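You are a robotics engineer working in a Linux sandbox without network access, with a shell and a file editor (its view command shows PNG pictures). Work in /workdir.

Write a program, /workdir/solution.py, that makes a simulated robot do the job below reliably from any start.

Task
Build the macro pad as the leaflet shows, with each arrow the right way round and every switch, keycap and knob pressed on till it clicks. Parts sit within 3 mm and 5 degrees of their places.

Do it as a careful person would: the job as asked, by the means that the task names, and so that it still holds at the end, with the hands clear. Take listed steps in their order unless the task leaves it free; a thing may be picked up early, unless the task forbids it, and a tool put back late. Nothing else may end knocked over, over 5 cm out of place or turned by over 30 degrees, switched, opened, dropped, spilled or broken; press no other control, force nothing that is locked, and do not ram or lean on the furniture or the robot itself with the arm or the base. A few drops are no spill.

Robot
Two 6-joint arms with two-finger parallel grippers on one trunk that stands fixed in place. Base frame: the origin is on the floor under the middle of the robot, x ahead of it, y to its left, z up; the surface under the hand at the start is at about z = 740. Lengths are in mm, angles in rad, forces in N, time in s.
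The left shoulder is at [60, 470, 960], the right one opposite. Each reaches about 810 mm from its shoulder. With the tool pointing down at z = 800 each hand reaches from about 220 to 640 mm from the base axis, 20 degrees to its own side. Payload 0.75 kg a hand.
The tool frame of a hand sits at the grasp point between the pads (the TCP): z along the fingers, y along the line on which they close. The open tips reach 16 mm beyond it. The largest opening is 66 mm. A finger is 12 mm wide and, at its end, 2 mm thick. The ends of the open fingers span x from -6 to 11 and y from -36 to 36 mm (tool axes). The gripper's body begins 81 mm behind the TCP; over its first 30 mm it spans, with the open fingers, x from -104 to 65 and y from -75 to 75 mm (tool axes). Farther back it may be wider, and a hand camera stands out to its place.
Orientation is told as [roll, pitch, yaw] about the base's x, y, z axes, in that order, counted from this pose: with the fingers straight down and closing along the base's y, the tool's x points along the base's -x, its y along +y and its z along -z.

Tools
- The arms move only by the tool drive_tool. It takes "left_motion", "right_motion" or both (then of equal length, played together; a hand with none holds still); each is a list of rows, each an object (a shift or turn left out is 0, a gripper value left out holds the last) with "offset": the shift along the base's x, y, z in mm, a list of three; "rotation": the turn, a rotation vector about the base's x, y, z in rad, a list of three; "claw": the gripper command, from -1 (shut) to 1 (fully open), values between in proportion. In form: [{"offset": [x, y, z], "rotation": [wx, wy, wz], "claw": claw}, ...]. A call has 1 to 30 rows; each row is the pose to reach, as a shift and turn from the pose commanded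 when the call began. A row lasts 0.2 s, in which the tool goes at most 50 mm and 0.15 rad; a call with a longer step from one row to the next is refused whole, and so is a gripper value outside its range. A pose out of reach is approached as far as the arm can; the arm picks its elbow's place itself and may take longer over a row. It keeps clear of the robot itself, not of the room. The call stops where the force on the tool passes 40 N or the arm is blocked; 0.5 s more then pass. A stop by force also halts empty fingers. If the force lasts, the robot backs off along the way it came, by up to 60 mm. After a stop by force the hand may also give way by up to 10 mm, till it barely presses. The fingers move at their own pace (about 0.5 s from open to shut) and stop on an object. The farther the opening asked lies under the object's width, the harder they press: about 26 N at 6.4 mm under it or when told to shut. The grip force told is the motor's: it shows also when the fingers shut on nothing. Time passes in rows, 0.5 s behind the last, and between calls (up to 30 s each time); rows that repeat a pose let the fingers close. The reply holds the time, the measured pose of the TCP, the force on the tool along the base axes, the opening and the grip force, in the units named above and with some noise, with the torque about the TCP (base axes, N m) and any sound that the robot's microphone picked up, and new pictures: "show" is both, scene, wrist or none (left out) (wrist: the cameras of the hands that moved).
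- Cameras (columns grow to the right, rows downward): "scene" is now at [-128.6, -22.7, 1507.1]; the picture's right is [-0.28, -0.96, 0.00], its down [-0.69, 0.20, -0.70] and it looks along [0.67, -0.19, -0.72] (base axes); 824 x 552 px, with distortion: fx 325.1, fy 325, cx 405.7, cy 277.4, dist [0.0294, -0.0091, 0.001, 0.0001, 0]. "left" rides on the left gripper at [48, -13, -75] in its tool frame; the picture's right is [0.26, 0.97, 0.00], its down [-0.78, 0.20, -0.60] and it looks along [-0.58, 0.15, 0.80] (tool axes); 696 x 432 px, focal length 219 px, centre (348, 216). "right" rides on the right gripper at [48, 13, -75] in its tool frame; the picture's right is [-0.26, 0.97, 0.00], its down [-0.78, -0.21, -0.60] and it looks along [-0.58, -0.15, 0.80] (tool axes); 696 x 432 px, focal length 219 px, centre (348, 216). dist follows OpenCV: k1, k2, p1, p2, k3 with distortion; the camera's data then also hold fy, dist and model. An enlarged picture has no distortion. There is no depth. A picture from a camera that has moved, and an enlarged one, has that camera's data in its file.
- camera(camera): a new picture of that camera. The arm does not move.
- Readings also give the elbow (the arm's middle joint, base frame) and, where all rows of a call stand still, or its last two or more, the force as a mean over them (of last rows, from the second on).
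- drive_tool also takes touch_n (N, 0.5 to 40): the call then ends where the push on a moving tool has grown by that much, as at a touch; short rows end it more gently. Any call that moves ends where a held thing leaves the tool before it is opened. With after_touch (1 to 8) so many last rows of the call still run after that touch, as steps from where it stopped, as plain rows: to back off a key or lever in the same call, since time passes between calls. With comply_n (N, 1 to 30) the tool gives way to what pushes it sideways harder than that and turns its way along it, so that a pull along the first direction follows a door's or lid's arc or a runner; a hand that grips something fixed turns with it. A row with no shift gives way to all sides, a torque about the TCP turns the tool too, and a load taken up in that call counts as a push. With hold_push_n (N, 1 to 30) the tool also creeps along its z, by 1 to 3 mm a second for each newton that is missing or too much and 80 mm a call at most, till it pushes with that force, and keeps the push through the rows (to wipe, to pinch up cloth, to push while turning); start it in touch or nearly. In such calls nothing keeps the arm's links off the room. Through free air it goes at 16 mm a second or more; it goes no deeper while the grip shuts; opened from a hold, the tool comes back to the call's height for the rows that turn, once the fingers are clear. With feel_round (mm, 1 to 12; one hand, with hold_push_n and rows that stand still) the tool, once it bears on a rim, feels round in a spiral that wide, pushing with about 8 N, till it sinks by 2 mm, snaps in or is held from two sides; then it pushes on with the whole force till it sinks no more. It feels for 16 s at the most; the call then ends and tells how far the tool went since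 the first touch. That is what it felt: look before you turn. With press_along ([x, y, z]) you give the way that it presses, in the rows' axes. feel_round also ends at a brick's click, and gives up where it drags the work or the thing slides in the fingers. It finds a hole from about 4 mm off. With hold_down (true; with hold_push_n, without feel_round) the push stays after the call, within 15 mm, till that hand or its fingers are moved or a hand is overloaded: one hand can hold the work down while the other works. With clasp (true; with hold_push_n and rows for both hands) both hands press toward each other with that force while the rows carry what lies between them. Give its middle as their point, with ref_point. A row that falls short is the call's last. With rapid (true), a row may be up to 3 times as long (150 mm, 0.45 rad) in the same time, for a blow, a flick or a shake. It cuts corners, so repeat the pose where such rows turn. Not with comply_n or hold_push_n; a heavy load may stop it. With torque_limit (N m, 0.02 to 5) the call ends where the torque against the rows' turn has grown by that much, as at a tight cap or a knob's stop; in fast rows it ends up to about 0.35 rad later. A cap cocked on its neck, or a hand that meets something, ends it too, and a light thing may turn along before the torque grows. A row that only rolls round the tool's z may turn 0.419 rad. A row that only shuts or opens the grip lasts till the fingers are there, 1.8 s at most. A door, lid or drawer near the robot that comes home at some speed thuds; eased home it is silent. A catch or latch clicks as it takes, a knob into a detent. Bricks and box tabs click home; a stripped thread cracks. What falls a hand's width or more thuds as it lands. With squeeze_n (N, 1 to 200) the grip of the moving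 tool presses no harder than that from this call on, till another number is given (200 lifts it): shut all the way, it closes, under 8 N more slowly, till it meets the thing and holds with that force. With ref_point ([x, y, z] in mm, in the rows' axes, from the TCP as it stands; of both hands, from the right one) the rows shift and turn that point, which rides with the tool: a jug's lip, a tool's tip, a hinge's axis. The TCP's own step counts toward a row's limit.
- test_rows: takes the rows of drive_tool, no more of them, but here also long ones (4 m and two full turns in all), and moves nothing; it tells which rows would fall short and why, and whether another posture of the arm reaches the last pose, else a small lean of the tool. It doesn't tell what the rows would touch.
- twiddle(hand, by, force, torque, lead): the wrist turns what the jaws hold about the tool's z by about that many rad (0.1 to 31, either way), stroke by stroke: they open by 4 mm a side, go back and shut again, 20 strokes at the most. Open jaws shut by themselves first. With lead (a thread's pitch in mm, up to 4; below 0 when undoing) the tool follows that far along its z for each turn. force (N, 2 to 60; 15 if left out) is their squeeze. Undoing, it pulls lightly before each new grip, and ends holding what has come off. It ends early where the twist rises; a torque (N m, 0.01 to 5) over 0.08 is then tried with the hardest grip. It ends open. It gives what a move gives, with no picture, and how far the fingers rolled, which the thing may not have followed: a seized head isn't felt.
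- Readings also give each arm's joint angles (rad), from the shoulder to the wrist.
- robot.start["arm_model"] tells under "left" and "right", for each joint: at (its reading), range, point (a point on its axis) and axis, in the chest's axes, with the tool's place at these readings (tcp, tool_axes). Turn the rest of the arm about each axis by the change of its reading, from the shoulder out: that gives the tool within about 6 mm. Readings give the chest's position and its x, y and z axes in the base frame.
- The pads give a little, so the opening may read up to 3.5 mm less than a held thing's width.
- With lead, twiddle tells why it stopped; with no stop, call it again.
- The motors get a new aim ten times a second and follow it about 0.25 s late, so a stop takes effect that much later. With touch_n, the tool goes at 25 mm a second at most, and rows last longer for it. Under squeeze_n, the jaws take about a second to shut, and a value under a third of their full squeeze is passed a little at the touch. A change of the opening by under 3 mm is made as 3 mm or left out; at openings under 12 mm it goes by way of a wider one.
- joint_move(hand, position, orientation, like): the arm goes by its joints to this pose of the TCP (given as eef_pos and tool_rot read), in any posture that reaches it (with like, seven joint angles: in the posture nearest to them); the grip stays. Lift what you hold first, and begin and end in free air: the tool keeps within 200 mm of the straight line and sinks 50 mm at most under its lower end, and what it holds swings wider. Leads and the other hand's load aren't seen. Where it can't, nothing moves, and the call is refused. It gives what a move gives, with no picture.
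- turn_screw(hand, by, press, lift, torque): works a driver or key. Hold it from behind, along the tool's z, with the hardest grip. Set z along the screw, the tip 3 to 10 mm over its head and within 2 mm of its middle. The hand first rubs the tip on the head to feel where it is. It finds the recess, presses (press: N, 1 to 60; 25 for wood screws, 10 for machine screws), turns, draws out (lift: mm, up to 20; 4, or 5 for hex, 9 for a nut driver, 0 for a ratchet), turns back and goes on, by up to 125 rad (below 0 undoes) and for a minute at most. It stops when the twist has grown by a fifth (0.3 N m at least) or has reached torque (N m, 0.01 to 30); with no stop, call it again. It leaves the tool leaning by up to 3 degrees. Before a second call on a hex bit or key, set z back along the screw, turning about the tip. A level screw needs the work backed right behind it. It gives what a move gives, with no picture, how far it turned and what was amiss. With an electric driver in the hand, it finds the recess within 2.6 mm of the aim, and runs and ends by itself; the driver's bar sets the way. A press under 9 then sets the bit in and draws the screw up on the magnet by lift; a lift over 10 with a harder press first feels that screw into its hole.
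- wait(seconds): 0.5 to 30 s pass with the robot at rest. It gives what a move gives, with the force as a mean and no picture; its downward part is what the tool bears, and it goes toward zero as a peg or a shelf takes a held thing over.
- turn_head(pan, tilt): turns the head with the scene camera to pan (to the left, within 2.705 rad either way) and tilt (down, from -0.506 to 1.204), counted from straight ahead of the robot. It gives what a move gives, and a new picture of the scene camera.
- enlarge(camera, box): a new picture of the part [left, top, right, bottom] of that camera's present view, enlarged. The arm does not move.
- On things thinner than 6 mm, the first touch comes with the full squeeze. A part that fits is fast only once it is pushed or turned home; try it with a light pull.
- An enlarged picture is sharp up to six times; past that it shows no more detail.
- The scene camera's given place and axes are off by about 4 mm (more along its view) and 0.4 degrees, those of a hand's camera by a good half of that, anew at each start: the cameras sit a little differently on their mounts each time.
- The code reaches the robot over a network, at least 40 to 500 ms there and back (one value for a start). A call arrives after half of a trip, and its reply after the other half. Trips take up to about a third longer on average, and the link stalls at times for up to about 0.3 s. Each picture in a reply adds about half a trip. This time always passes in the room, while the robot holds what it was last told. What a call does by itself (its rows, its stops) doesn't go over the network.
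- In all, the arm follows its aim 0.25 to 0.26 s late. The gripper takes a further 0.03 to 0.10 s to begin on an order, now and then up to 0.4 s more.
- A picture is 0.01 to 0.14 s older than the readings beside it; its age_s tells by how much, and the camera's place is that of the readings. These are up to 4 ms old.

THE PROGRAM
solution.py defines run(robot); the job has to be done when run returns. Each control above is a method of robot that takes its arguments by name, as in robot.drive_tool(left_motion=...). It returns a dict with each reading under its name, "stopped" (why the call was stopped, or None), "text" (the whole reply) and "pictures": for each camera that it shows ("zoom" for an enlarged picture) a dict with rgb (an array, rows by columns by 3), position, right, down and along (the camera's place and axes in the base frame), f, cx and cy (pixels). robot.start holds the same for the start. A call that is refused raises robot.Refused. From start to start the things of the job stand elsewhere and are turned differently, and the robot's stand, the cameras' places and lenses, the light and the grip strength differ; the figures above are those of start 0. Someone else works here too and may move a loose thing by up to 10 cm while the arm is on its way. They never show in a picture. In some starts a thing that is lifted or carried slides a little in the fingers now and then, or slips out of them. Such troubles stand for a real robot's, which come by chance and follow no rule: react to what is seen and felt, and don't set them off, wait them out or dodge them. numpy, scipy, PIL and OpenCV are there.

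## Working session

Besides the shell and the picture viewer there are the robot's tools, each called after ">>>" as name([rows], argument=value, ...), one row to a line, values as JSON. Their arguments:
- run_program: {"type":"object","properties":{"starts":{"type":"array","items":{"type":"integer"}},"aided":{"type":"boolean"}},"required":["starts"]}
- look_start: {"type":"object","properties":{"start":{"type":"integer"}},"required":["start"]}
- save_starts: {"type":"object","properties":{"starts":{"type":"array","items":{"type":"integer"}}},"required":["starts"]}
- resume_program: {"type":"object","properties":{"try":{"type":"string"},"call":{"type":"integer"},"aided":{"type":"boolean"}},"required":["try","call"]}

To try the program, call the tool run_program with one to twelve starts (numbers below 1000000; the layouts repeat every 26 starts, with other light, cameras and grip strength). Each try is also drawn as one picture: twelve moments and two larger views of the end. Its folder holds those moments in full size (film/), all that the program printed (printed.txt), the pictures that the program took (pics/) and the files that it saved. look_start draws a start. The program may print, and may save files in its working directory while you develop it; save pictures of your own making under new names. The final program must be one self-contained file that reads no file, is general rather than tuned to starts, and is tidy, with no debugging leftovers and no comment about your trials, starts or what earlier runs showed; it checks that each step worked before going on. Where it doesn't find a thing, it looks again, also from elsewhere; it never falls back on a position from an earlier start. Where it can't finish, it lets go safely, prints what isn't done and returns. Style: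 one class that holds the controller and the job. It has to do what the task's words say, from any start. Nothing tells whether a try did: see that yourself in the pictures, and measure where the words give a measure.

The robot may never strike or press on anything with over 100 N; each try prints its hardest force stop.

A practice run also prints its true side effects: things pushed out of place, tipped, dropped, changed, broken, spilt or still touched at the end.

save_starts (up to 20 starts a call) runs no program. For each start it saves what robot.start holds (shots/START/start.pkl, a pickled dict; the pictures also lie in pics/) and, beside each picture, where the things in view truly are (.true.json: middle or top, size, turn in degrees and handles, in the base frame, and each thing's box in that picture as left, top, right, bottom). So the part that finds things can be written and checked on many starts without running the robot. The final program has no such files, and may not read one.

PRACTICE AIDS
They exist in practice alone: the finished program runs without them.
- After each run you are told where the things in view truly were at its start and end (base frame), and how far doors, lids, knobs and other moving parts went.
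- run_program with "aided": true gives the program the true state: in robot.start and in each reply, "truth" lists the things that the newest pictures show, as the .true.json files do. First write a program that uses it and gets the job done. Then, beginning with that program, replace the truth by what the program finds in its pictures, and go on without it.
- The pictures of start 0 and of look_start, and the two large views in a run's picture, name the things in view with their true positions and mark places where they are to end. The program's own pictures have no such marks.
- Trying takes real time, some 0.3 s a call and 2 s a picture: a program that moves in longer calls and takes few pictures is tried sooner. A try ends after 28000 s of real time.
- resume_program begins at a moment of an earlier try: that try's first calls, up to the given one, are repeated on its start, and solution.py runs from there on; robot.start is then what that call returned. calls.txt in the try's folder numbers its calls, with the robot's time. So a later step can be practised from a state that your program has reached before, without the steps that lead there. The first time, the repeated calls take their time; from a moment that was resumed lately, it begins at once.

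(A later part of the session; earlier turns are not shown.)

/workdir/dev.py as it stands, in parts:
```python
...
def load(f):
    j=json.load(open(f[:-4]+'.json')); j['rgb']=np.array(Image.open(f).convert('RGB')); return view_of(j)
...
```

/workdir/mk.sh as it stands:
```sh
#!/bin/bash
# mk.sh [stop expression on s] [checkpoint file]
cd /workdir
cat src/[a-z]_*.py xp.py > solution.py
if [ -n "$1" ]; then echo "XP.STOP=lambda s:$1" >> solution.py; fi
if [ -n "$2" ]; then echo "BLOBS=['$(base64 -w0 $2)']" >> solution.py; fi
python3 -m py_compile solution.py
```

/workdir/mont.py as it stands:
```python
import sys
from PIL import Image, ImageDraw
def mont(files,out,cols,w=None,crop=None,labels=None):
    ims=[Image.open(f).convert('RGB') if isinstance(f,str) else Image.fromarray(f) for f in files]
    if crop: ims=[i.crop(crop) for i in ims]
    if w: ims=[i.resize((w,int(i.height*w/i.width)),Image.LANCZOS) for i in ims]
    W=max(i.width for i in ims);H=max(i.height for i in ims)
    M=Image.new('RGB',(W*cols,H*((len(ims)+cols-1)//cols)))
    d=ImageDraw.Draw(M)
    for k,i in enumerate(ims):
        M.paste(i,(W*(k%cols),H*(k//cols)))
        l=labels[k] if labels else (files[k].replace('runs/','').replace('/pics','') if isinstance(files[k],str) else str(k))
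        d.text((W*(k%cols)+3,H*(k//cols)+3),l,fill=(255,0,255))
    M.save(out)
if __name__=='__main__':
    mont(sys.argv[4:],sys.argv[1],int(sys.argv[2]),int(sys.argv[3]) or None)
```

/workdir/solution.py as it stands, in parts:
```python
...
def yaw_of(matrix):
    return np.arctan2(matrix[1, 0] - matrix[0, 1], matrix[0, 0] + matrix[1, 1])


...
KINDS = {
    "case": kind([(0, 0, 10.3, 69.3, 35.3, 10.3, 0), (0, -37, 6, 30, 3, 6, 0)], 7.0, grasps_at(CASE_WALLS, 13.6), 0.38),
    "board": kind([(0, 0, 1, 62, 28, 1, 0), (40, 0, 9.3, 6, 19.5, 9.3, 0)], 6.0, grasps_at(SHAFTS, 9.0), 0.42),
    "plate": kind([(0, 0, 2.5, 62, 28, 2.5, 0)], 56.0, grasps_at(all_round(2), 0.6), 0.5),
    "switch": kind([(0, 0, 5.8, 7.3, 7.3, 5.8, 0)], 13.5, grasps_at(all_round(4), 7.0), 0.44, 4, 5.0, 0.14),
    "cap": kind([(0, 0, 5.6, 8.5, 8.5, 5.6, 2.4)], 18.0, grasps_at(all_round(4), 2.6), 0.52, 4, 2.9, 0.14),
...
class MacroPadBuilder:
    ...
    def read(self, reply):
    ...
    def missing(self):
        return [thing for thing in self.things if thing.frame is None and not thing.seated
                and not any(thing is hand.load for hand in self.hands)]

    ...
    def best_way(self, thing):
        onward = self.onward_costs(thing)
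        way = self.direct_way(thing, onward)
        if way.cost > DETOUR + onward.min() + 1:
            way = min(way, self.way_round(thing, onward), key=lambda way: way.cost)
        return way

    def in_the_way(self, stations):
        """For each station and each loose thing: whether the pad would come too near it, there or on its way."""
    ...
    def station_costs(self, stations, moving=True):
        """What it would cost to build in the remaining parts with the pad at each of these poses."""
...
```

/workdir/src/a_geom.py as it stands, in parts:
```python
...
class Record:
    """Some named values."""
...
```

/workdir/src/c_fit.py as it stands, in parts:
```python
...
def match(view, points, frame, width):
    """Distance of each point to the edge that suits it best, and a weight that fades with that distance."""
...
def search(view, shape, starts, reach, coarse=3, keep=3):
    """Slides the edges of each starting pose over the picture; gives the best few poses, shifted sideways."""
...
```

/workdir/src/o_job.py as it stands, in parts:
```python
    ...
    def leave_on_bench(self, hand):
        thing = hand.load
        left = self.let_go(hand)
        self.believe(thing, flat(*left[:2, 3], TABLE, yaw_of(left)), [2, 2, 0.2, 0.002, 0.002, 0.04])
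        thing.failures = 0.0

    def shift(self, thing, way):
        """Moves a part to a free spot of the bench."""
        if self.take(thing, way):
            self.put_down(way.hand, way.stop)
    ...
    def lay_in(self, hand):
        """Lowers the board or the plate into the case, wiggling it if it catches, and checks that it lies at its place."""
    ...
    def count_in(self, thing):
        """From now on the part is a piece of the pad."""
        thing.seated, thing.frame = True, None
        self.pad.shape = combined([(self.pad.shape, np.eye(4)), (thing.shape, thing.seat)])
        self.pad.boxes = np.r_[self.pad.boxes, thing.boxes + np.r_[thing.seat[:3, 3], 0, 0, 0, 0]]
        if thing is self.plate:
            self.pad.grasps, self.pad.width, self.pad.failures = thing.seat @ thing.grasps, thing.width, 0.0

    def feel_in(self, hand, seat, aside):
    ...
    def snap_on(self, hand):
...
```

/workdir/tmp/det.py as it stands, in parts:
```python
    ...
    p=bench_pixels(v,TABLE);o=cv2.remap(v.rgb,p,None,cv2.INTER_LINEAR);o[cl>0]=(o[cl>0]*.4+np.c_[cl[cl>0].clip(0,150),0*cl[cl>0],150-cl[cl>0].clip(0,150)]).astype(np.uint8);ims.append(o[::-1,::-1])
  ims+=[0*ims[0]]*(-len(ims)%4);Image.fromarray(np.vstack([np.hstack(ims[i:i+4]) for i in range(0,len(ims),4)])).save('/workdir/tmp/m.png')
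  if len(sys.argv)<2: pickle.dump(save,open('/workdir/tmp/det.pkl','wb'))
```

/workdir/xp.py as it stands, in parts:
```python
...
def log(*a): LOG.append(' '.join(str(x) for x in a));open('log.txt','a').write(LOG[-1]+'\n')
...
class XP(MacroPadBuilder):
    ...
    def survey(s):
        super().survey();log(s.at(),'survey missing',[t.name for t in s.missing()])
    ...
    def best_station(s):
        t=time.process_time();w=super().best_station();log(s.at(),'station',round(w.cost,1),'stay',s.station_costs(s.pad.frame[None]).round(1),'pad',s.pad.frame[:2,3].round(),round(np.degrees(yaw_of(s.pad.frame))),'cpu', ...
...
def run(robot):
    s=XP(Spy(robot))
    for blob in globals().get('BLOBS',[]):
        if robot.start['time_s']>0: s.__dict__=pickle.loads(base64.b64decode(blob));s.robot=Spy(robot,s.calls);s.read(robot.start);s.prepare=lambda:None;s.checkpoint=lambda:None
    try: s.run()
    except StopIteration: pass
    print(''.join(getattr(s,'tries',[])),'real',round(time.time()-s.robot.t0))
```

```bash
cd /workdir && python3 - <<'E'
def sub(path,a,b,n=1):
    s=open(path).read(); assert s.count(a)>=1,(path,a); open(path,'w').write(s.replace(a,b,n))
sub('src/o_job.py','''        thing = hand.load
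        if thing.lean:
            self.snap_on(hand)
        else:
            self.lay_in(hand)
        if thing is self.plate or thing is self.board and self.missing():
            self.survey()
''','''        if hand.load.lean:
            self.snap_on(hand)
        else:
            self.lay_in(hand)
            self.station = None
            self.survey()
''')
sub('src/o_job.py','''            if thing is self.plate:
                self.station = None
''','')
sub('xp.py','LOG=[]','import sys,types;_m=types.ModuleType("padmod");_m.Record=Record;Record.__module__="padmod";sys.modules["padmod"]=_m\nLOG=[]')
E
cat > ed.py <<'E'
def sub(path,a,b,n=1):
    s=open(path).read(); assert s.count(a)>=1,(path,a); open(path,'w').write(s.replace(a,b,n))
def between(path,a,b,new):
    s=open(path).read(); i=s.index(a); j=len(s) if b is None else s.index(b,i+1); open(path,'w').write(s[:i]+new+s[j:])
E
cat > tmp/plan_ck.py <<'E'
import sys,pickle,time,types,glob
g={}
exec(open('/workdir/solution.py').read(),g);globals().update(g)
for f in sys.argv[1:]:
    s=MacroPadBuilder.__new__(MacroPadBuilder);d=pickle.load(open(f,'rb'))
    def conv(o,memo={}):
        if isinstance(o,types.SimpleNamespace):
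            if id(o) not in memo:
                memo[id(o)]=r=Record();memo[id(o),0]=o;vars(r).update({k:conv(v) for k,v in vars(o).items()})
            return memo[id(o)]
        if isinstance(o,list): return [conv(v) for v in o]
        return o
    s.__dict__={k:conv(v) for k,v in d.items()}
    if not s.plate.seated: s.pad.grasps=KINDS['case']['grasps']
    t=time.time();w=s.best_station();print(f,'cost',round(w.cost,1),'stay',s.station_costs(s.pad.frame[None]),w.hand.name,w.grasp,w.stop[:2,3],np.degrees(yaw_of(w.stop)).round(),s.in_the_way(w.stop[None])[1].sum(),round(time.time()-t,1),'board',round(s.best_way(s.board).cost,1),'plate',round(s.best_way(s.plate).cost,1))
E
./mk.sh; python3 tmp/plan_ck.py runs/031_start{2,3,7}/ck_0026.ck
```

```text
runs/031_start2/ck_0026.ck cost 56.6 stay [101.1] left (np.int64(4), np.int64(2)) [389.53 -22.65] -79.0 2 4.6 board 1.4 plate 12.9
runs/031_start3/ck_0026.ck cost 59.1 stay [58.35] right (np.int64(5), np.int64(5)) [435.81 -84.38] -10.0 0 4.2 board 5.9 plate 1.4
runs/031_start7/ck_0026.ck cost 43.6 stay [42.73] left (np.int64(7), np.int64(4)) [458.05 111.25] -154.0 0 4.6 board 0.6 plate 1.0
```

>>> run_program(starts=[0,1,2,4,5,6,7,10], aided=true)

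```text
start 0: the program ran to its end; ended at 619 s after 364 calls; force stops 0; side effects: none; picture: runs/032_start0/film.png
truly, at the start (base frame, mm): macro pad case middle [520.0, -60.0, 750.0], turned -145.0 degrees; keypad circuit board middle [389.0, -315.0, 749.0], turned 157.0 degrees; switch plate middle [338.0, -146.0, 756.0], turned -78.0 degrees; key switch middle [338.0, 86.0, 748.0], turned -123.0 degrees; red keycap middle [602.0, -211.0, 746.0], turned -87.0 degrees; key switch middle [377.0, 59.0, 748.0], turned -100.0 degrees; orange keycap middle [559.0, -158.0, 746.0], turned 74.0 degrees; key switch middle [462.0, 75.0, 748.0], turned -88.0 degrees; yellow keycap middle [500.0, -217.0, 746.0], turned 22.0 degrees; key switch middle [405.0, -47.0, 748.0], turned -119.0 degrees; green keycap middle [425.0, -188.0, 746.0], turned -156.0 degrees; key switch middle [509.0, 85.0, 748.0], turned -72.0 degrees; blue keycap middle [451.0, -297.0, 746.0], turned 90.0 degrees; key switch middle [424.0, 68.0, 748.0], turned -70.0 degrees; purple keycap middle [382.0, -262.0, 746.0], turned 100.0 degrees; gold knob middle [563.0, 117.0, 748.0], turned 20.0 degrees
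truly, at the end (base frame, mm): macro pad case middle [454.0, -112.0, 750.0], turned -173.0 degrees; keypad circuit board middle [454.0, -114.0, 761.0], turned -173.0 degrees; switch plate middle [454.0, -114.0, 756.0], turned -173.0 degrees; key switch middle [448.0, -101.0, 762.0], turned -82.0 degrees; red keycap middle [602.0, -211.0, 746.0], turned -87.0 degrees; key switch middle [498.0, -95.0, 762.0], turned -173.0 degrees; orange keycap middle [559.0, -158.0, 746.0], turned 74.0 degrees; key switch middle [452.0, -128.0, 762.0], turned -83.0 degrees; yellow keycap middle [500.0, -217.0, 746.0], turned 22.0 degrees; key switch middle [473.0, -98.0, 762.0], turned -172.0 degrees; green keycap middle [425.0, -188.0, 746.0], turned -156.0 degrees; key switch middle [502.0, -122.0, 762.0], turned -172.0 degrees; blue keycap middle [451.0, -296.0, 746.0], turned 90.0 degrees; key switch middle [477.0, -125.0, 762.0], turned -83.0 degrees; purple keycap middle [382.0, -262.0, 746.0], turned 100.0 degrees; gold knob middle [563.0, 117.0, 748.0], turned 20.0 degrees
Trouble: the orange is not where it was
Trouble: the orange is not where it was
Trouble: the orange is not where it was
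Trouble: the orange is not where it was
Trouble: the orange is not where it was
Trouble: the orange is not where it was
Trouble: the orange is not where it was
Trouble: the orange is not where it was
Trouble: the orange is not where it was
Trouble: the orange is not where it was
Trouble: the orange is not where it was
Trouble: the orange is not where it was
Not built in: red, orange, yellow, green, blue, purple, gold, silver
s+s-s+s+s+s+s+ real 785

start 1: the program ran to its end; ended at 1075 s after 561 calls; force stops 0; side effects: none; picture: runs/032_start1/film.png
truly, at the start (base frame, mm): macro pad case middle [466.0, 1.0, 750.0], turned -103.0 degrees; keypad circuit board middle [450.0, 195.0, 764.0], turned 175.0 degrees; switch plate middle [310.0, -56.0, 756.0], turned -80.0 degrees; red keycap middle [595.0, -95.0, 746.0], turned -78.0 degrees; key switch middle [398.0, 169.0, 748.0], turned -102.0 degrees; orange keycap middle [439.0, -133.0, 746.0], turned 65.0 degrees; yellow keycap middle [534.0, -134.0, 746.0], turned -127.0 degrees; key switch middle [447.0, 159.0, 748.0], turned -102.0 degrees; green keycap middle [482.0, -155.0, 746.0], turned 82.0 degrees; blue keycap middle [430.0, -197.0, 746.0], turned -130.0 degrees; key switch middle [496.0, 148.0, 748.0], turned -102.0 degrees; purple keycap middle [468.0, -238.0, 746.0], turned 141.0 degrees; gold knob middle [552.0, 70.0, 748.0], turned 70.0 degrees; silver knob middle [555.0, -88.0, 748.0], turned -60.0 degrees; board rest middle [330.0, 85.0, 747.0], turned -90.0 degrees; scorched fan middle [335.0, 320.0, 750.0], turned -90.0 degrees
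truly, at the end (base frame, mm): macro pad case middle [406.0, -30.0, 750.0], turned -63.0 degrees; keypad circuit board middle [409.0, -28.0, 761.0], turned -63.0 degrees; switch plate middle [409.0, -29.0, 756.0], turned -63.0 degrees; key switch middle [387.0, -16.0, 762.0], turned -63.0 degrees; red keycap middle [595.0, -95.0, 746.0], turned -78.0 degrees; key switch middle [376.0, 6.0, 762.0], turned -153.0 degrees; orange keycap middle [493.0, -4.0, 746.0], turned -17.0 degrees; key switch middle [399.0, -38.0, 762.0], turned 117.0 degrees; yellow keycap middle [534.0, -134.0, 746.0], turned -127.0 degrees; key switch middle [423.0, -26.0, 762.0], turned -63.0 degrees; green keycap middle [482.0, -155.0, 746.0], turned 82.0 degrees; key switch middle [400.0, 19.0, 762.0], turned -153.0 degrees; blue keycap middle [380.0, -124.0, 746.0], turned -62.0 degrees; key switch middle [411.0, -3.0, 762.0], turned -153.0 degrees; purple keycap middle [468.0, -238.0, 746.0], turned 141.0 degrees; gold knob middle [552.0, 70.0, 748.0], turned 70.0 degrees
Trouble: the blue does not snap on
Trouble: the blue does not snap on
Trouble: the orange does not snap on
Trouble: the orange does not snap on
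Trouble: the yellow is not where it was
Trouble: the yellow is not where it was
Trouble: the yellow is not where it was
Trouble: the yellow is not where it was
Trouble: the yellow is not where it was
Trouble: the yellow is not where it was
Trouble: the yellow is not where it was
Trouble: the yellow is not where it was
Not built in: red, orange, yellow, green, blue, purple, gold, silver
s+s+s+s+s+s-s+c-c-c-c-c-c-c-c-c-c-c-c-c-c-c-c-c-c-c-c- real 1546

start 2: the program ran to its end; ended at 400 s after 203 calls; force stops 0; side effects: none; picture: runs/032_start2/film.png
truly, at the start (base frame, mm): macro pad case middle [535.0, 80.0, 750.0], turned -145.0 degrees; keypad circuit board middle [349.0, 139.0, 760.0], turned 133.0 degrees; switch plate middle [299.0, -68.0, 756.0], turned -94.0 degrees; key switch middle [407.0, 239.0, 748.0], turned -100.0 degrees; red keycap middle [568.0, -48.0, 746.0], turned -71.0 degrees; key switch middle [403.0, 147.0, 748.0], turned -104.0 degrees; orange keycap middle [396.0, 18.0, 746.0], turned -6.0 degrees; key switch middle [471.0, 220.0, 748.0], turned -97.0 degrees; yellow keycap middle [423.0, -195.0, 746.0], turned 60.0 degrees; key switch middle [458.0, 187.0, 748.0], turned -83.0 degrees; green keycap middle [479.0, -155.0, 746.0], turned 178.0 degrees; key switch middle [572.0, 242.0, 748.0], turned -61.0 degrees; blue keycap middle [571.0, -101.0, 746.0], turned -7.0 degrees; key switch middle [533.0, 229.0, 748.0], turned -100.0 degrees; purple keycap middle [466.0, -53.0, 746.0], turned -58.0 degrees; gold knob middle [586.0, 200.0, 748.0], turned -165.0 degrees
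truly, at the end (base frame, mm): macro pad case middle [535.0, 80.0, 750.0], turned -146.0 degrees; keypad circuit board middle [536.0, 78.0, 761.0], turned -146.0 degrees; switch plate middle [299.0, -68.0, 756.0], turned -94.0 degrees; key switch middle [407.0, 239.0, 748.0], turned -100.0 degrees; red keycap middle [568.0, -48.0, 746.0], turned -71.0 degrees; key switch middle [403.0, 147.0, 748.0], turned -104.0 degrees; orange keycap middle [396.0, 18.0, 746.0], turned -6.0 degrees; key switch middle [471.0, 220.0, 748.0], turned -97.0 degrees; yellow keycap middle [423.0, -195.0, 746.0], turned 60.0 degrees; key switch middle [458.0, 187.0, 748.0], turned -83.0 degrees; green keycap middle [479.0, -155.0, 746.0], turned 178.0 degrees; key switch middle [572.0, 242.0, 748.0], turned -61.0 degrees; blue keycap middle [571.0, -101.0, 746.0], turned -7.0 degrees; key switch middle [533.0, 229.0, 748.0], turned -100.0 degrees; purple keycap middle [466.0, -53.0, 746.0], turned -58.0 degrees; gold knob middle [586.0, 200.0, 748.0], turned -165.0 degrees
Trouble: the orange is not where it was
Trouble: the orange is not where it was
Trouble: the orange is not where it was
Trouble: the orange is not where it was
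Trouble: the orange is not where it was
Trouble: the orange is not where it was
Trouble: the orange is not where it was
Trouble: the orange is not where it was
Trouble: the orange is not where it was
Trouble: the orange is not where it was
Trouble: the orange is not where it was
Trouble: the orange is not where it was
Not built in: plate, switch, switch, switch, switch, switch, switch, red, orange, yellow, green, blue, purple, gold, silver
 real 517

start 4: the program ran to its end; ended at 481 s after 268 calls; force stops 0; side effects: none; picture: runs/032_start4/film.png
truly, at the start (base frame, mm): macro pad case middle [519.0, 32.0, 750.0], turned -119.0 degrees; keypad circuit board middle [322.0, 157.0, 760.0], turned 77.0 degrees; switch plate middle [302.0, -92.0, 756.0], turned -101.0 degrees; key switch middle [436.0, 215.0, 748.0], turned -108.0 degrees; red keycap middle [499.0, -164.0, 746.0], turned -112.0 degrees; key switch middle [420.0, 13.0, 748.0], turned -86.0 degrees; orange keycap middle [404.0, -45.0, 746.0], turned 170.0 degrees; key switch middle [420.0, 123.0, 748.0], turned -113.0 degrees; yellow keycap middle [406.0, -171.0, 746.0], turned 9.0 degrees; key switch middle [464.0, 151.0, 748.0], turned -70.0 degrees; green keycap middle [497.0, -102.0, 746.0], turned -89.0 degrees; key switch middle [562.0, 199.0, 748.0], turned -68.0 degrees; blue keycap middle [470.0, -240.0, 746.0], turned -110.0 degrees; key switch middle [424.0, 88.0, 748.0], turned -84.0 degrees; purple keycap middle [377.0, -108.0, 746.0], turned 75.0 degrees; gold knob middle [562.0, 152.0, 748.0], turned -19.0 degrees
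truly, at the end (base frame, mm): macro pad case middle [406.0, -1.0, 750.0], turned -49.0 degrees; keypad circuit board middle [408.0, 0.0, 761.0], turned -49.0 degrees; switch plate middle [409.0, -1.0, 760.0], turned -49.0 degrees; key switch middle [436.0, 215.0, 748.0], turned -108.0 degrees; red keycap middle [499.0, -164.0, 746.0], turned -112.0 degrees; key switch middle [507.0, 171.0, 748.0], turned -13.0 degrees; orange keycap middle [295.0, 15.0, 746.0], turned 162.0 degrees; key switch middle [420.0, 123.0, 748.0], turned -113.0 degrees; yellow keycap middle [406.0, -171.0, 746.0], turned 9.0 degrees; key switch middle [464.0, 151.0, 748.0], turned -70.0 degrees; green keycap middle [497.0, -102.0, 746.0], turned -89.0 degrees; key switch middle [562.0, 199.0, 748.0], turned -68.0 degrees; blue keycap middle [470.0, -240.0, 746.0], turned -110.0 degrees; key switch middle [425.0, 174.0, 748.0], turned -39.0 degrees; purple keycap middle [377.0, -108.0, 746.0], turned 75.0 degrees; gold knob middle [562.0, 152.0, 748.0], turned -19.0 degrees
Trouble: the orange is not where it was
Trouble: stopped in row 6 (left hand): the held thing left the tool; the commanded pose is now the measured one
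Trouble: a part is not to be seen
Trouble: a part is not to be seen
Trouble: a part is not to be seen
Trouble: a part is not to be seen
Trouble: a part is not to be seen
Trouble: a part is not to be seen
Trouble: a part is not to be seen
Trouble: a part is not to be seen
Trouble: a part is not to be seen
Trouble: a part is not to be seen
Not built in: plate, switch, switch, switch, switch, switch, switch, red, orange, yellow, green, blue, purple, gold, silver
 real 688

start 5: the program ran to its end; ended at 499 s after 311 calls; force stops 7, the hardest at 46 N; side effects: none; picture: runs/032_start5/film.png
truly, at the start (base frame, mm): macro pad case middle [550.0, 64.0, 750.0], turned -84.0 degrees; keypad circuit board middle [336.0, 143.0, 757.0], turned -111.0 degrees; switch plate middle [304.0, -51.0, 756.0], turned -85.0 degrees; key switch middle [420.0, 270.0, 748.0], turned -100.0 degrees; red keycap middle [472.0, 21.0, 746.0], turned 58.0 degrees; key switch middle [442.0, 66.0, 748.0], turned -75.0 degrees; orange keycap middle [574.0, -42.0, 746.0], turned 167.0 degrees; key switch middle [418.0, 233.0, 748.0], turned -86.0 degrees; yellow keycap middle [565.0, -97.0, 746.0], turned -141.0 degrees; key switch middle [553.0, 199.0, 748.0], turned -93.0 degrees; green keycap middle [461.0, -76.0, 746.0], turned 138.0 degrees; key switch middle [469.0, 260.0, 748.0], turned -114.0 degrees; blue keycap middle [460.0, -174.0, 746.0], turned -170.0 degrees; key switch middle [473.0, 172.0, 748.0], turned -60.0 degrees; purple keycap middle [403.0, -80.0, 746.0], turned 129.0 degrees; gold knob middle [590.0, 212.0, 748.0], turned -32.0 degrees
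truly, at the end (base frame, mm): macro pad case middle [472.0, 151.0, 750.0], turned -17.0 degrees; keypad circuit board middle [472.0, 153.0, 761.0], turned -17.0 degrees; switch plate middle [447.0, 168.0, 763.0], turned 4.0 degrees; key switch middle [420.0, 270.0, 748.0], turned -100.0 degrees; red keycap middle [472.0, 21.0, 746.0], turned 58.0 degrees; key switch middle [442.0, 66.0, 748.0], turned -75.0 degrees; orange keycap middle [574.0, -42.0, 746.0], turned 167.0 degrees; key switch middle [418.0, 233.0, 748.0], turned -86.0 degrees; yellow keycap middle [565.0, -97.0, 746.0], turned -141.0 degrees; key switch middle [553.0, 199.0, 748.0], turned -93.0 degrees; green keycap middle [461.0, -76.0, 746.0], turned 138.0 degrees; key switch middle [469.0, 260.0, 748.0], turned -114.0 degrees; blue keycap middle [460.0, -174.0, 746.0], turned -170.0 degrees; key switch middle [509.0, 222.0, 748.0], turned -17.0 degrees; purple keycap middle [403.0, -80.0, 746.0], turned 129.0 degrees; gold knob middle [590.0, 212.0, 748.0], turned -32.0 degrees
Trouble: the plate does not go into the case
Trouble: the plate does not go into the case
Trouble: stopped in row 6 (left hand): the force on the tool passed its limit at 46 N (the readings are from after the stop); the commanded pose is now the measured one
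Trouble: stopped in row 8 (left hand): the force on the tool passed its limit at 40 N (the readings are from after the stop); the commanded pose is now the measured one
Trouble: stopped in row 6 (left hand): the force on the tool passed its limit at 43 N (the readings are from after the stop); the commanded pose is now the measured one
Trouble: stopped in row 7 (left hand): the force on the tool passed its limit at 42 N (the readings are from after the stop); the commanded pose is now the measured one
Trouble: stopped in row 7 (left hand): the force on the tool passed its limit at 42 N (the readings are from after the stop); the commanded pose is now the measured one
Trouble: stopped in row 7 (left hand): the force on the tool passed its limit at 41 N (the readings are from after the stop); the commanded pose is now the measured one
Trouble: stopped in row 2 (left hand): the force on the tool passed its limit at 46 N (the readings are from after the stop); the commanded pose is now the measured one
Trouble: stopped in row 16 (left hand): the held thing left the tool; the commanded pose is now the measured one
Trouble: a part is not to be seen
Trouble: a part is not to be seen
Not built in: plate, switch, switch, switch, switch, switch, switch, red, orange, yellow, green, blue, purple, gold, silver
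 real 767

start 6: the program ran to its end; ended at 1428 s after 747 calls; force stops 0; side effects: none; picture: runs/032_start6/film.png
truly, at the start (base frame, mm): macro pad case middle [474.0, 110.0, 750.0], turned 139.0 degrees; keypad circuit board middle [333.0, 302.0, 761.0], turned -162.0 degrees; switch plate middle [337.0, -58.0, 756.0], turned -90.0 degrees; red keycap middle [528.0, -36.0, 746.0], turned 158.0 degrees; key switch middle [392.0, 219.0, 748.0], turned -61.0 degrees; orange keycap middle [472.0, -25.0, 746.0], turned -103.0 degrees; key switch middle [401.0, 329.0, 748.0], turned -61.0 degrees; yellow keycap middle [586.0, -42.0, 746.0], turned -135.0 degrees; key switch middle [467.0, 213.0, 748.0], turned -108.0 degrees; green keycap middle [342.0, 34.0, 746.0], turned -69.0 degrees; key switch middle [585.0, 195.0, 748.0], turned -109.0 degrees; blue keycap middle [472.0, -64.0, 746.0], turned 86.0 degrees; key switch middle [584.0, 156.0, 748.0], turned -82.0 degrees; purple keycap middle [419.0, -103.0, 746.0], turned -77.0 degrees; gold knob middle [474.0, 306.0, 748.0], turned 146.0 degrees; silver knob middle [655.0, -104.0, 748.0], turned -54.0 degrees
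truly, at the end (base frame, mm): macro pad case middle [361.0, 37.0, 750.0], turned 11.0 degrees; keypad circuit board middle [360.0, 39.0, 761.0], turned 11.0 degrees; switch plate middle [360.0, 39.0, 756.0], turned 11.0 degrees; key switch middle [361.0, 53.0, 762.0], turned -79.0 degrees; red keycap middle [528.0, -36.0, 746.0], turned 158.0 degrees; key switch middle [312.0, 44.0, 762.0], turned -168.0 degrees; orange keycap middle [472.0, -25.0, 746.0], turned -103.0 degrees; key switch middle [337.0, 48.0, 762.0], turned -79.0 degrees; yellow keycap middle [586.0, -42.0, 746.0], turned -135.0 degrees; key switch middle [367.0, 27.0, 762.0], turned -169.0 degrees; green keycap middle [318.0, 17.0, 769.0], turned 10.0 degrees; blue keycap middle [424.0, -17.0, 746.0], turned 55.0 degrees; key switch middle [342.0, 22.0, 762.0], turned -78.0 degrees; purple keycap middle [419.0, -103.0, 746.0], turned -77.0 degrees; gold knob middle [474.0, 306.0, 748.0], turned 146.0 degrees; silver knob middle [655.0, -104.0, 748.0], turned -54.0 degrees
Trouble: a part is not to be seen
Trouble: a part is not to be seen
Trouble: a part is not to be seen
Trouble: the green does not snap on
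Trouble: the green does not snap on
Trouble: the green does not snap on
Trouble: the green does not snap on
Trouble: the green does not snap on
Trouble: the blue does not snap on
Trouble: the blue does not snap on
Trouble: the purple is not where it was
Trouble: the purple is not where it was
Not built in: red, orange, yellow, blue, purple, gold, silver
s+s+s+s-s+s+s+c-c-c-c-c-c-c-c-c-c-c-c-c-c-c-c-c-c-c-c-c-c-c-c-c-c-c+c-c-c-c-c-c-c-c-c-c- real 2161

start 7: the program ran to its end; ended at 1367 s after 728 calls; force stops 0; side effects: none; picture: runs/032_start7/film.png
truly, at the start (base frame, mm): macro pad case middle [470.0, 109.0, 750.0], turned 170.0 degrees; keypad circuit board middle [338.0, 306.0, 749.0], turned 147.0 degrees; switch plate middle [328.0, 60.0, 756.0], turned -87.0 degrees; key switch middle [462.0, 190.0, 748.0], turned -84.0 degrees; red keycap middle [521.0, -12.0, 746.0], turned -81.0 degrees; key switch middle [382.0, 211.0, 748.0], turned -127.0 degrees; orange keycap middle [471.0, -13.0, 746.0], turned -30.0 degrees; key switch middle [438.0, 283.0, 748.0], turned -110.0 degrees; yellow keycap middle [415.0, -25.0, 746.0], turned -67.0 degrees; key switch middle [579.0, 239.0, 748.0], turned -78.0 degrees; green keycap middle [459.0, 29.0, 746.0], turned 129.0 degrees; key switch middle [488.0, 275.0, 748.0], turned -121.0 degrees; blue keycap middle [512.0, -97.0, 746.0], turned -91.0 degrees; key switch middle [478.0, 237.0, 748.0], turned -80.0 degrees; purple keycap middle [366.0, -108.0, 746.0], turned 160.0 degrees; gold knob middle [567.0, 296.0, 748.0], turned -112.0 degrees
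truly, at the end (base frame, mm): macro pad case middle [463.0, 106.0, 750.0], turned 177.0 degrees; keypad circuit board middle [463.0, 103.0, 761.0], turned 177.0 degrees; switch plate middle [463.0, 104.0, 756.0], turned 177.0 degrees; key switch middle [508.0, 87.0, 762.0], turned 177.0 degrees; red keycap middle [521.0, -12.0, 746.0], turned -81.0 degrees; key switch middle [460.0, 117.0, 762.0], turned 177.0 degrees; orange keycap middle [471.0, -13.0, 746.0], turned -30.0 degrees; key switch middle [510.0, 114.0, 762.0], turned 177.0 degrees; yellow keycap middle [415.0, -25.0, 746.0], turned -67.0 degrees; key switch middle [459.0, 90.0, 762.0], turned 178.0 degrees; green keycap middle [405.0, 27.0, 746.0], turned 108.0 degrees; key switch middle [485.0, 116.0, 762.0], turned 177.0 degrees; blue keycap middle [512.0, -97.0, 746.0], turned -91.0 degrees; key switch middle [483.0, 89.0, 762.0], turned 177.0 degrees; purple keycap middle [366.0, -108.0, 746.0], turned 160.0 degrees; gold knob middle [567.0, 296.0, 748.0], turned -112.0 degrees
Trouble: the fingers have missed the board
Trouble: the plate does not go into the case
Trouble: the plate does not go into the case
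Trouble: the plate does not go into the case
Trouble: the plate does not go into the case
Trouble: the green does not snap on
Trouble: the green does not snap on
Trouble: the green does not snap on
Trouble: the green does not snap on
Trouble: a part is not to be seen
Trouble: a part is not to be seen
Trouble: a part is not to be seen
Not built in: red, orange, yellow, green, blue, purple, gold, silver
s+s-s+s+s+s+s-s+c-c-c-c-c-c-c-c-c-c-c-c-c-c-c-c-c-c-c-c- real 1997

start 10: the program ran to its end; ended at 1192 s after 660 calls; force stops 0; side effects: none; picture: runs/032_start10/film.png
truly, at the start (base frame, mm): macro pad case middle [460.0, 56.0, 750.0], turned -85.0 degrees; keypad circuit board middle [586.0, 59.0, 749.0], turned -104.0 degrees; switch plate middle [297.0, -69.0, 756.0], turned -96.0 degrees; key switch middle [410.0, 241.0, 748.0], turned -128.0 degrees; red keycap middle [520.0, -107.0, 746.0], turned -96.0 degrees; key switch middle [329.0, 50.0, 748.0], turned -96.0 degrees; orange keycap middle [473.0, -72.0, 746.0], turned 39.0 degrees; key switch middle [412.0, 180.0, 748.0], turned -95.0 degrees; yellow keycap middle [448.0, -179.0, 746.0], turned 1.0 degrees; key switch middle [469.0, 225.0, 748.0], turned -103.0 degrees; green keycap middle [385.0, -82.0, 746.0], turned -8.0 degrees; key switch middle [539.0, 224.0, 748.0], turned -104.0 degrees; blue keycap middle [510.0, -150.0, 746.0], turned -47.0 degrees; key switch middle [545.0, 172.0, 748.0], turned -87.0 degrees; purple keycap middle [458.0, -130.0, 746.0], turned -94.0 degrees; gold knob middle [593.0, 190.0, 748.0], turned 55.0 degrees
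truly, at the end (base frame, mm): macro pad case middle [400.0, 8.0, 750.0], turned -26.0 degrees; keypad circuit board middle [402.0, 10.0, 761.0], turned -26.0 degrees; switch plate middle [402.0, 11.0, 756.0], turned -26.0 degrees; key switch middle [400.0, -3.0, 762.0], turned 154.0 degrees; red keycap middle [367.0, 43.0, 769.0], turned -26.0 degrees; key switch middle [412.0, 21.0, 762.0], turned -26.0 degrees; orange keycap middle [473.0, -72.0, 746.0], turned 39.0 degrees; key switch middle [389.0, 32.0, 762.0], turned -116.0 degrees; yellow keycap middle [448.0, -179.0, 746.0], turned 1.0 degrees; key switch middle [355.0, 18.0, 762.0], turned -116.0 degrees; green keycap middle [355.0, 18.0, 769.0], turned -26.0 degrees; key switch middle [377.0, 8.0, 762.0], turned -116.0 degrees; blue keycap middle [510.0, -150.0, 746.0], turned -47.0 degrees; purple keycap middle [458.0, -130.0, 746.0], turned -94.0 degrees; gold knob middle [593.0, 190.0, 748.0], turned 55.0 degrees; silver knob middle [575.0, -92.0, 748.0], turned -82.0 degrees
Trouble: the green does not snap on
Trouble: the green does not snap on
Trouble: the green does not snap on
Trouble: the green does not snap on
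Trouble: the yellow is not where it was
Trouble: the yellow is not where it was
Trouble: the yellow is not where it was
Trouble: the yellow is not where it was
Trouble: the yellow is not where it was
Trouble: the yellow is not where it was
Trouble: the yellow is not where it was
Trouble: the yellow is not where it was
Not built in: orange, yellow, blue, purple, gold, silver
s+s+s+s+s+s+c-c-c-c-c-c-c-c-c-c-c-c-c-c-c-c-c-c-c-c-c-c-c-c+c-c-c-c+ real 1747
```

```bash
cd /workdir; for n in 0 2 10 6; do grep -B3 -m1 "is not where" runs/032_start$n/log.txt | cut -c1-140; done; python3 - <<'E'
import re,subprocess
fs=[]
for n in (0,2,10,6):
    L=open(f'runs/032_start{n}/log.txt').read().split('\n')
    c=[int(re.match(r'\[(\d+)',l).group(1)) for l in L if 'is not where' in l][0]
    fs.append(f'runs/032_start{n}/fit_{c:04d}_1.jpg')
    if n==0: fs.append(f'runs/032_start{n}/fit_{c:04d}_0.jpg')
import glob
subprocess.run(['python3','mont.py','tmp/m.png','3','460']+[f if glob.glob(f) else f.replace('_1.jpg','_0.jpg') for f in fs])
E
sed -n '/take green/,$p' runs/032_start10/log.txt | head -48 | cut -c1-140
```

```text
      drv 230 [-0.4 -1.6 -0.5 -0.2 -0.1 -0. ] F [0.1 0.4 0.6] o 28.6
     fit 231 67 0.48 263 [-0.2 -0.9  0.5 -0.1 -0.1  0.1] sd [2.4 2.4 0.6 0.3 0.3 4.9]
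     fit 231 67 0.48 263 [-0.2 -0.9  0.5 -0.1 -0.1  0.1] sd [2.4 2.4 0.6 0.3 0.3 4.9]
[231 432s] MISHAP the orange is not where it was
      drv 52 [-1.1 -0.6 -1.4 -0.  -0.1 -0.3] F [0.  1.4 0.4] o 28.5
     fit 53 67 0.51 267 [ 0.2  1.6  2.1 -0.   0.2 -0.8] sd [2.4 2.3 0.8 0.3 0.3 4.1]
     fit 53 67 0.51 267 [ 0.2  1.6  2.1 -0.   0.2 -0.8] sd [2.4 2.3 0.8 0.3 0.3 4.1]
[53 106s] MISHAP the orange is not where it was
[573 1067s] take yellow right 0 -0.3 cost 2.2 at [ 448. -178.  740.] 0 tilt 0 stop None
      drv 574 [ 1.2  0.9 -1.   0.1 -0.  -0.1] F [0.2 0.  1.5] o 28.9
     fit 575 68 0.46 256 [ 0.5  0.  -0.1 -0.2 -0.   1.4] sd [2.5 2.4 0.7 0.3 0.3 4.7]
[575 1072s] MISHAP the yellow is not where it was
      drv 733 [-0.9  0.2 -0.6  0.1  0.   0.3] F [0.5 0.5 1.2] o 29.4
     fit 734 67 0.51 271 [-3.1  0.7  2.   0.2 -0.1 -0.5] sd [2.5 2.4 0.8 0.3 0.3 4.2]
     fit 734 67 0.51 271 [-3.1  0.7  2.   0.2 -0.1 -0.5] sd [2.5 2.4 0.8 0.3 0.3 4.2]
[734 1404s] MISHAP the purple is not where it was
[221 419s] take green right 1 -0.15 cost 0.5 at [384. -83. 740.] -7 tilt 0 stop None
      drv 222 [ 0.4  1.   2.4 -0.1 -0.3  0.1] F [ 2.  -0.1  0.6] o 17.0
      drv 223 [-0.6  0.3 -1.3 -0.1 -0.   0.4] F [-0.3  1.1  1.4] o 28.9
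     fit 224 67 0.68 270 [-0.2 -0.7  2.7 -0.1  0.3 -0.3] sd [2.4 2.4 0.9 0.3 0.3 4.5]
     fit 224 67 0.68 270 [-0.2 -0.7  2.7 -0.1  0.3 -0.3] sd [2.4 2.4 0.9 0.3 0.3 4.5]
      drv 225 [ 1.4  1.9  1.1  0.4 -0.3  0.1] F [-0.4 -1.1  0.4] o 28.9
      drv 226 [ 0.2 -0.  -0.6 -0.3  0.3 -0.1] F [-1.8 -2.1  1.6] o 28.9
      drv 227 [ 0.7  0.6 -0.6 -0.2  0.2  0. ] F [-1.5 -1.8  1.1] o 17.0
      drv 228 [-2.2 -3.5 -4.2 -0.5  0.4 -0. ] F [-1.2 -2.3  0.3] o 17.0
     fit 229 67 0.58 220 [ 0.1  0.7  0.6  0.4 -0.3  0.3] sd [0.5 1.  0.5 1.6 1.  0.9]
     fit 229 67 0.59 220 [-0.1  0.7  0.8  1.   0.4  1. ] sd [ 1.3  3.   3.  10.7  4.7  5.7]
    load [-0.8  0.2 -0.5  0.1 -0.5 -0.3] 
     fit 230 954 0.52 1558 [ 1.7  1.2 -1.6  0.9 -0.  -0.2] sd [2.4 2.3 0.8 0.3 0.3 1.2]
[230 439s] feel green span 535 q [ 1.02  0.85  1.18  0.03  0.99 -0.22] tilt 0.13
      rel 231 [-1.1 -1.5  3.4  5.6 -5.7 -0.2] F [-0.6  0.3  1.2] o 17.0
      rel 232 [ 0.8 -1.3  1.   5.8 -5.6 -0.3] F [0.9 1.1 0.7] o 17.0
      rel 233 [ 2.2  1.9  1.   5.8 -6.2 -0.1] F [-5.  -2.6  1.3] o 17.0
      rel 234 [ 1.6  2.   0.1  0.3 -0.2 -0.1] F [-2.6 -5.5  4.4] o 17.0
      rel 235 [ 1.5  2.3  3.  -0.1 -0.  -0.1] F [-4.6 -7.8  7.2] o 17.0
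[235 452s] pressed green False
      drv 236 [ 0.8  1.5  1.3  0.1  0.  -0.3] F [-0.1  0.5 -1.6] o 17.0
      drv 237 [-0.5  0.5 -0.2 -0.  -0.  -0. ] F [0.  0.7 0. ] o 17.0
     fit 238 67 0.61 217 [ 0.2  0.8  0.5  0.5 -0.3  0.3] sd [0.5 0.9 0.5 1.6 1.  0.9]
     fit 238 67 0.61 218 [0.  0.8 0.6 0.9 0.2 1. ] sd [ 1.3  3.   3.  10.7  4.8  5.7]
    load [-0.8  0.1 -0.4  0.  -0.6 -0.4] 
     fit 239 954 0.51 1693 [ 0.9  1.   0.4  0.4  0.1 -0.4] sd [2.3 2.3 0.8 0.3 0.3 1.2]
[239 455s] feel green span 536 q [ 1.02  0.85  1.17  0.03  0.99 -0.21] tilt 0.13
      rel 240 [-2.6 -0.1  3.2  5.8 -5.6 -0.1] F [0.  0.6 1.2] o 17.0
      rel 241 [-1.8 -1.2  4.4  5.8 -5.8  0.2] F [-0.5 -0.2  1.1] o 17.0
      rel 242 [-2.2 -1.5  0.1  5.8 -5.8  0.2] F [-0.7  0.1  3.5] o 17.0
      rel 243 [ 1.6  0.7  0.3  5.7 -6.2  0.5] F [-5.8 -3.7  0.8] o 17.0
      rel 244 [ 0.9  0.7 -0.4  0.4 -0.  -0. ] F [-2.2 -4.1  2.9] o 17.0
      rel 245 [ 0.9  1.1  2.5 -0.1  0.1  0.1] F [-3.8 -6.   5.1] o 17.0
[245 470s] pressed green False
      drv 246 [ 1.1  0.9  0.5  0.1 -0.1  0.1] F [ 0.5  3.  -2. ] o 17.0
      drv 247 [-1.1 -0.2  0.1 -0.1 -0.   0.1] F [-0.1  0.5  0.5] o 17.0
     fit 248 67 0.64 217 [ 0.2  0.9  0.4  0.4 -0.2  0.5] sd [0.5 0.9 0.5 1.6 1.  0.9]
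     fit 248 67 0.65 216 [0.1 0.9 0.4 0.8 0.3 1.1] sd [ 1.3  3.   3.  10.7  4.8  5.7]
    load [-0.9  0.2 -0.3 -0.  -0.5 -0.5] 
     fit 249 954 0.51 1704 [-0.5  0.1  0.2  0.1  0.1  0. ] sd [2.3 2.3 0.7 0.3 0.3 1.2]
[249 474s] feel green span 536 q [ 1.02  0.85  1.18  0.03  0.98 -0.21] tilt 0.13
      rel 250 [ 0.1 -2.8  3.9  5.7 -5.6  0.1] F [1.3 0.1 0.8] o 17.0
      rel 251 [-2.4 -2.7  2.6  5.5 -5.9 -0.1] F [-0.2 -1.1  1. ] o 17.0
      rel 252 [-0.3 -0.8  3.1  5.8 -5.5 -0.1] F [-1.  -1.1  0.7] o 17.0
      rel 253 [ 0.  -1.9  0.2  5.7 -5.6  0.1] F [0.4 0.5 0.6] o 17.0
      rel 254 [ 1.8  0.8  0.3  5.7 -6.1  0.5] F [-5.7 -3.4  0.9] o 17.0
      rel 255 [ 1.4 -0.  -0.8  0.3 -0.2  0.2] F [-2.6 -3.4  2.8] o 17.0
      rel 256 [ 1.4  0.8  1.9  0.3 -0.1  0.2] F [-3.5 -4.3  4.5] o 17.0
```

View /workdir/tmp/m.png

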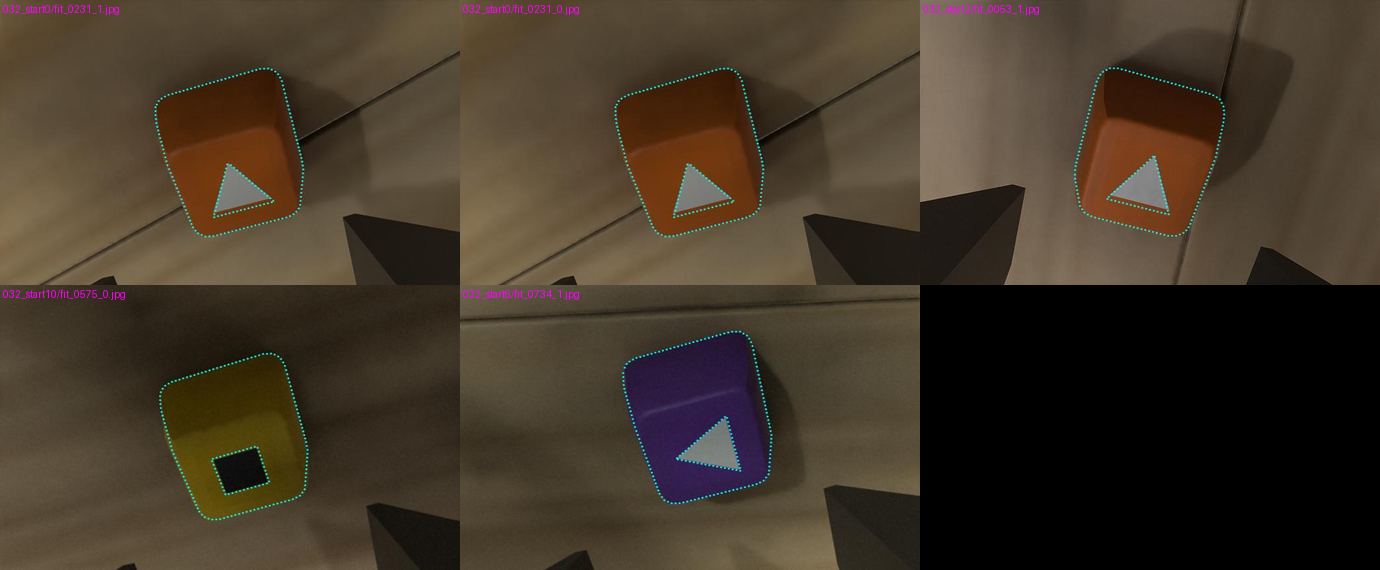

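```bash
cd /workdir && cat > tmp/ins.py <<'E'
import sys,re
kind=sys.argv[1]
for run in sys.argv[2:]:
    cur=None
    for l in open(run+'/log.txt'):
        m=re.search(r'feel (\w+) span (\d+).*tilt (\S+)',l)
        if m: cur=[m.group(1),m.group(2),m.group(3),[]]
        m=re.search(r'rel (\d+) \[(.*?)\] F \[(.*?)\]',l)
        if m and cur: v=[float(x) for x in m.group(2).split()];f=[float(x) for x in m.group(3).split()];cur[3].append((int(m.group(1)),v,f))
        m=re.search(r'pressed (\w+) (\w+)',l)
        if m and cur:
            k={'switch':'s','gold':'k','silver':'k'}.get(cur[0],'c')
            if k==kind[0] and (len(kind)==1 or (kind[1]=='+')==(m.group(2)=='True')):
                R=cur[3];i=[j for j,r in enumerate(R) if abs(r[1][3])+abs(r[1][4])>4][-1]
                print(run[-7:],R[i][0],cur[0][:3],cur[2],m.group(2)[0],' | '.join(f'{r[1][0]:.1f} {r[1][1]:.1f} {r[1][2]:.1f} ({(r[2][0]**2+r[2][1]**2)**.5:.0f},{r[2][2]:.0f})' for r in R[i-1:]))
            cur=None
E
python3 tmp/ins.py c+ runs/032_start*; python3 tmp/ins.py c- runs/032_start10 | head -8;  python3 tmp/ins.py c- runs/032_start7 | head -6; python3 tmp/ins.py c- runs/032_start1 | head -6; cat e14.py | head -60
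```

```text
start10 522 gre 0.16 T -2.2 -0.2 -0.4 (0,4) | 1.6 1.4 -0.6 (7,1) | 0.7 1.5 -1.2 (7,4) | 0.7 0.7 0.5 (8,11)
start10 569 red 0.29 T -2.2 2.6 -0.9 (4,4) | 1.4 -1.9 -0.8 (7,2) | 1.4 -1.0 -1.2 (7,4) | 0.7 -1.2 0.3 (2,12)
_start6 583 gre 0.17 T -0.4 1.7 -0.3 (1,2) | 1.6 -3.2 -0.3 (5,1) | 1.0 -1.6 -1.4 (4,2) | 0.7 -2.0 1.1 (1,8) | 1.0 -1.2 -1.2 (7,17)
start10 233 gre 0.13 F 0.8 -1.3 1.0 (1,1) | 2.2 1.9 1.0 (6,1) | 1.6 2.0 0.1 (6,4) | 1.5 2.3 3.0 (9,7)
start10 243 gre 0.13 F -2.2 -1.5 0.1 (1,4) | 1.6 0.7 0.3 (7,1) | 0.9 0.7 -0.4 (5,3) | 0.9 1.1 2.5 (7,5)
start10 254 gre 0.13 F 0.0 -1.9 0.2 (1,1) | 1.8 0.8 0.3 (7,1) | 1.4 -0.0 -0.8 (4,3) | 1.4 0.8 1.9 (6,4)
start10 263 gre 0.13 F -1.9 -1.4 -0.3 (1,2) | 1.5 0.9 -0.5 (6,0) | 0.8 1.0 -0.7 (7,5) | 0.7 1.0 2.1 (9,5)
start10 273 gre 0.13 F -1.4 -2.1 -0.4 (2,4) | 1.9 1.2 0.5 (6,1) | 0.9 0.2 -0.7 (4,2) | 0.7 0.7 2.1 (5,3)
start10 293 gre 0.14 F -1.0 -1.4 0.0 (2,4) | 2.1 2.9 -0.2 (3,3) | 1.3 1.5 -0.2 (4,2) | 1.3 2.6 2.6 (8,4)
start10 302 gre 0.14 F -1.2 -1.9 -0.3 (2,3) | 1.6 1.4 -0.3 (8,2) | 0.6 0.8 -0.7 (5,5) | 0.5 1.2 2.1 (8,6)
start10 313 gre 0.13 F -1.6 -1.4 -0.0 (2,4) | 1.3 1.2 -0.3 (9,3) | 1.0 0.8 -0.6 (8,6) | 0.9 1.1 2.2 (12,9)
_start7 456 gre 0.3 F 1.3 -0.4 0.7 (1,1) | -0.8 2.3 0.2 (8,3) | -0.5 2.0 -0.5 (4,2) | -0.8 2.5 2.1 (10,6)
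_start7 465 gre 0.3 F -0.0 -1.5 2.0 (2,6) | -3.7 3.0 2.7 (3,3) | -2.9 1.3 1.1 (4,3) | -3.6 2.6 3.9 (5,3)
_start7 474 gre 0.3 F 2.0 -0.5 0.3 (1,3) | -0.2 2.4 0.5 (7,3) | -0.0 2.1 -0.2 (4,3) | -0.2 2.2 2.6 (6,5)
_start7 483 gre 0.3 F 1.5 -1.4 0.1 (1,3) | -0.4 2.1 0.3 (9,3) | -0.3 2.0 -0.4 (5,4) | -0.5 2.2 2.4 (7,5)
_start7 492 gre 0.3 F 1.8 -1.1 0.1 (2,3) | 0.3 1.1 0.3 (8,4) | -0.0 1.4 -0.3 (6,3) | -0.2 1.5 2.4 (8,7)
_start7 511 gre 0.31 F 1.4 -0.9 0.1 (1,2) | -1.4 3.7 0.2 (4,2) | -0.4 2.0 -0.7 (2,1) | -1.3 2.8 2.3 (6,4)
_start1 216 blu 0.14 F 1.0 -0.4 2.3 (1,5) | -1.3 4.1 2.9 (4,3) | -1.1 4.0 1.3 (5,3) | -1.4 5.1 4.2 (6,3)
_start1 225 blu 0.14 F 1.2 -1.4 0.5 (1,2) | -1.4 1.1 0.4 (9,2) | -1.3 1.5 -0.0 (6,4) | -1.4 1.7 2.8 (10,5)
_start1 235 blu 0.14 F 2.1 -0.4 1.0 (2,5) | -1.6 1.6 0.4 (9,5) | -0.8 1.8 -0.1 (5,3) | -1.3 2.3 2.8 (10,6)
_start1 244 blu 0.15 F 2.2 -2.7 1.1 (3,4) | -1.6 1.5 0.7 (8,2) | -1.5 1.8 0.3 (5,2) | -1.7 2.3 3.0 (10,6)
_start1 255 blu 0.15 F 2.3 -2.7 1.0 (8,8) | -2.2 2.1 0.7 (6,3) | -1.7 2.0 0.0 (1,4) | -1.9 2.6 2.9 (9,5)
_start1 274 blu 0.14 F 0.9 -1.8 0.8 (1,4) | -2.3 1.7 0.9 (5,2) | -0.8 1.0 0.3 (5,3) | -1.6 2.0 3.0 (6,4)
def run(robot):
    s=XP.resume(robot,BLOB);L,R=s.hands;s.read(robot.start)
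    plate=s.named('plate')[0];c=s.named('green')[0];hold,spot=s.hold,s.spot
    C=raised(plate.frame@spot,.8)
    rel=lambda:deg(gap(np.eye(4),inverse(C)@s.tool(L)@hold))
    inward=np.r_[L.arm.shoulder[:2]-C[:2,3],0];inward/=norm(inward)
    u=max((C[:3,:3]@np.array([a,b,0])/2**.5 for a in(1,-1) for b in(1,-1)),key=lambda u:u@inward);v=np.cross(UP,u)
    print('u in cap',u@C[:3,:3],'inward',inward@C[:3,:3])
    for th,f,e in((.18,3,(0,0)),(.18,3,(0,1.2)),(.18,3,(0,-1.2)),(.18,3,(1.2,0)),(.12,2,(0,1.2)),(.12,2,(0,-1.2)),(.18,1.5,(0,1.2)),(.18,1.5,(0,-1.2))):
        O=moved(C,e[0]*u+e[1]*v)
        P=lambda m,z,t:moved(O,np.r_[m*u+z*UP,t*v])@inverse(hold)
        print('trial',th,f,e)
        s.settle(L,P(2.2,3.5,th),1,1.5,tries=2,height=10)
        s.drive(L,[s.angles_for(L,P(2.2,z,th)) for z in(2,.5,-.7,-.7,-.7)]);print('  touch',rel(),L.force@C[:3,:3])
        s.drive(L,[s.bearing(L,P(m,z,th),-f*k*u) for m,z,k in((1.5,-.7,.5),(.7,-.7,1),(0,-1,1),(0,-1.5,1),(0,-2,1),(0,-2,1),(0,-2,1))]);print('  slide',rel(),L.force@C[:3,:3])
        s.drive(L,[s.bearing(L,P(0,z,th*t),-f*k*u) for z,t,k in((-2.3,.7,1),(-2.6,.4,1),(-3,.1,.5),(-3.5,0,0),(-3.5,0,0),(-3.5,0,0))]);print('  level',rel(),L.force@C[:3,:3],'snap' if 'heard' in s.robot.last['text'] else '')
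        if 'heard' in s.robot.last['text']:break
        s.travel(L,raised(s.tool(L),4),raised(s.tool(L),20))
        w=s.look(L,apply(plate.frame,rectangle(124,56,5)),3);w.screens+=placed(c.shape.solids,w.tool@hold)
        s.loosen(plate,[2,2,0,0,0,.02]);assert s.locate(w,plate,.4);C=raised(plate.frame@spot,.8)
    s.held(L,c,hold,sd=(2,1,.3,.03,.03,.03))
    s.times()
```

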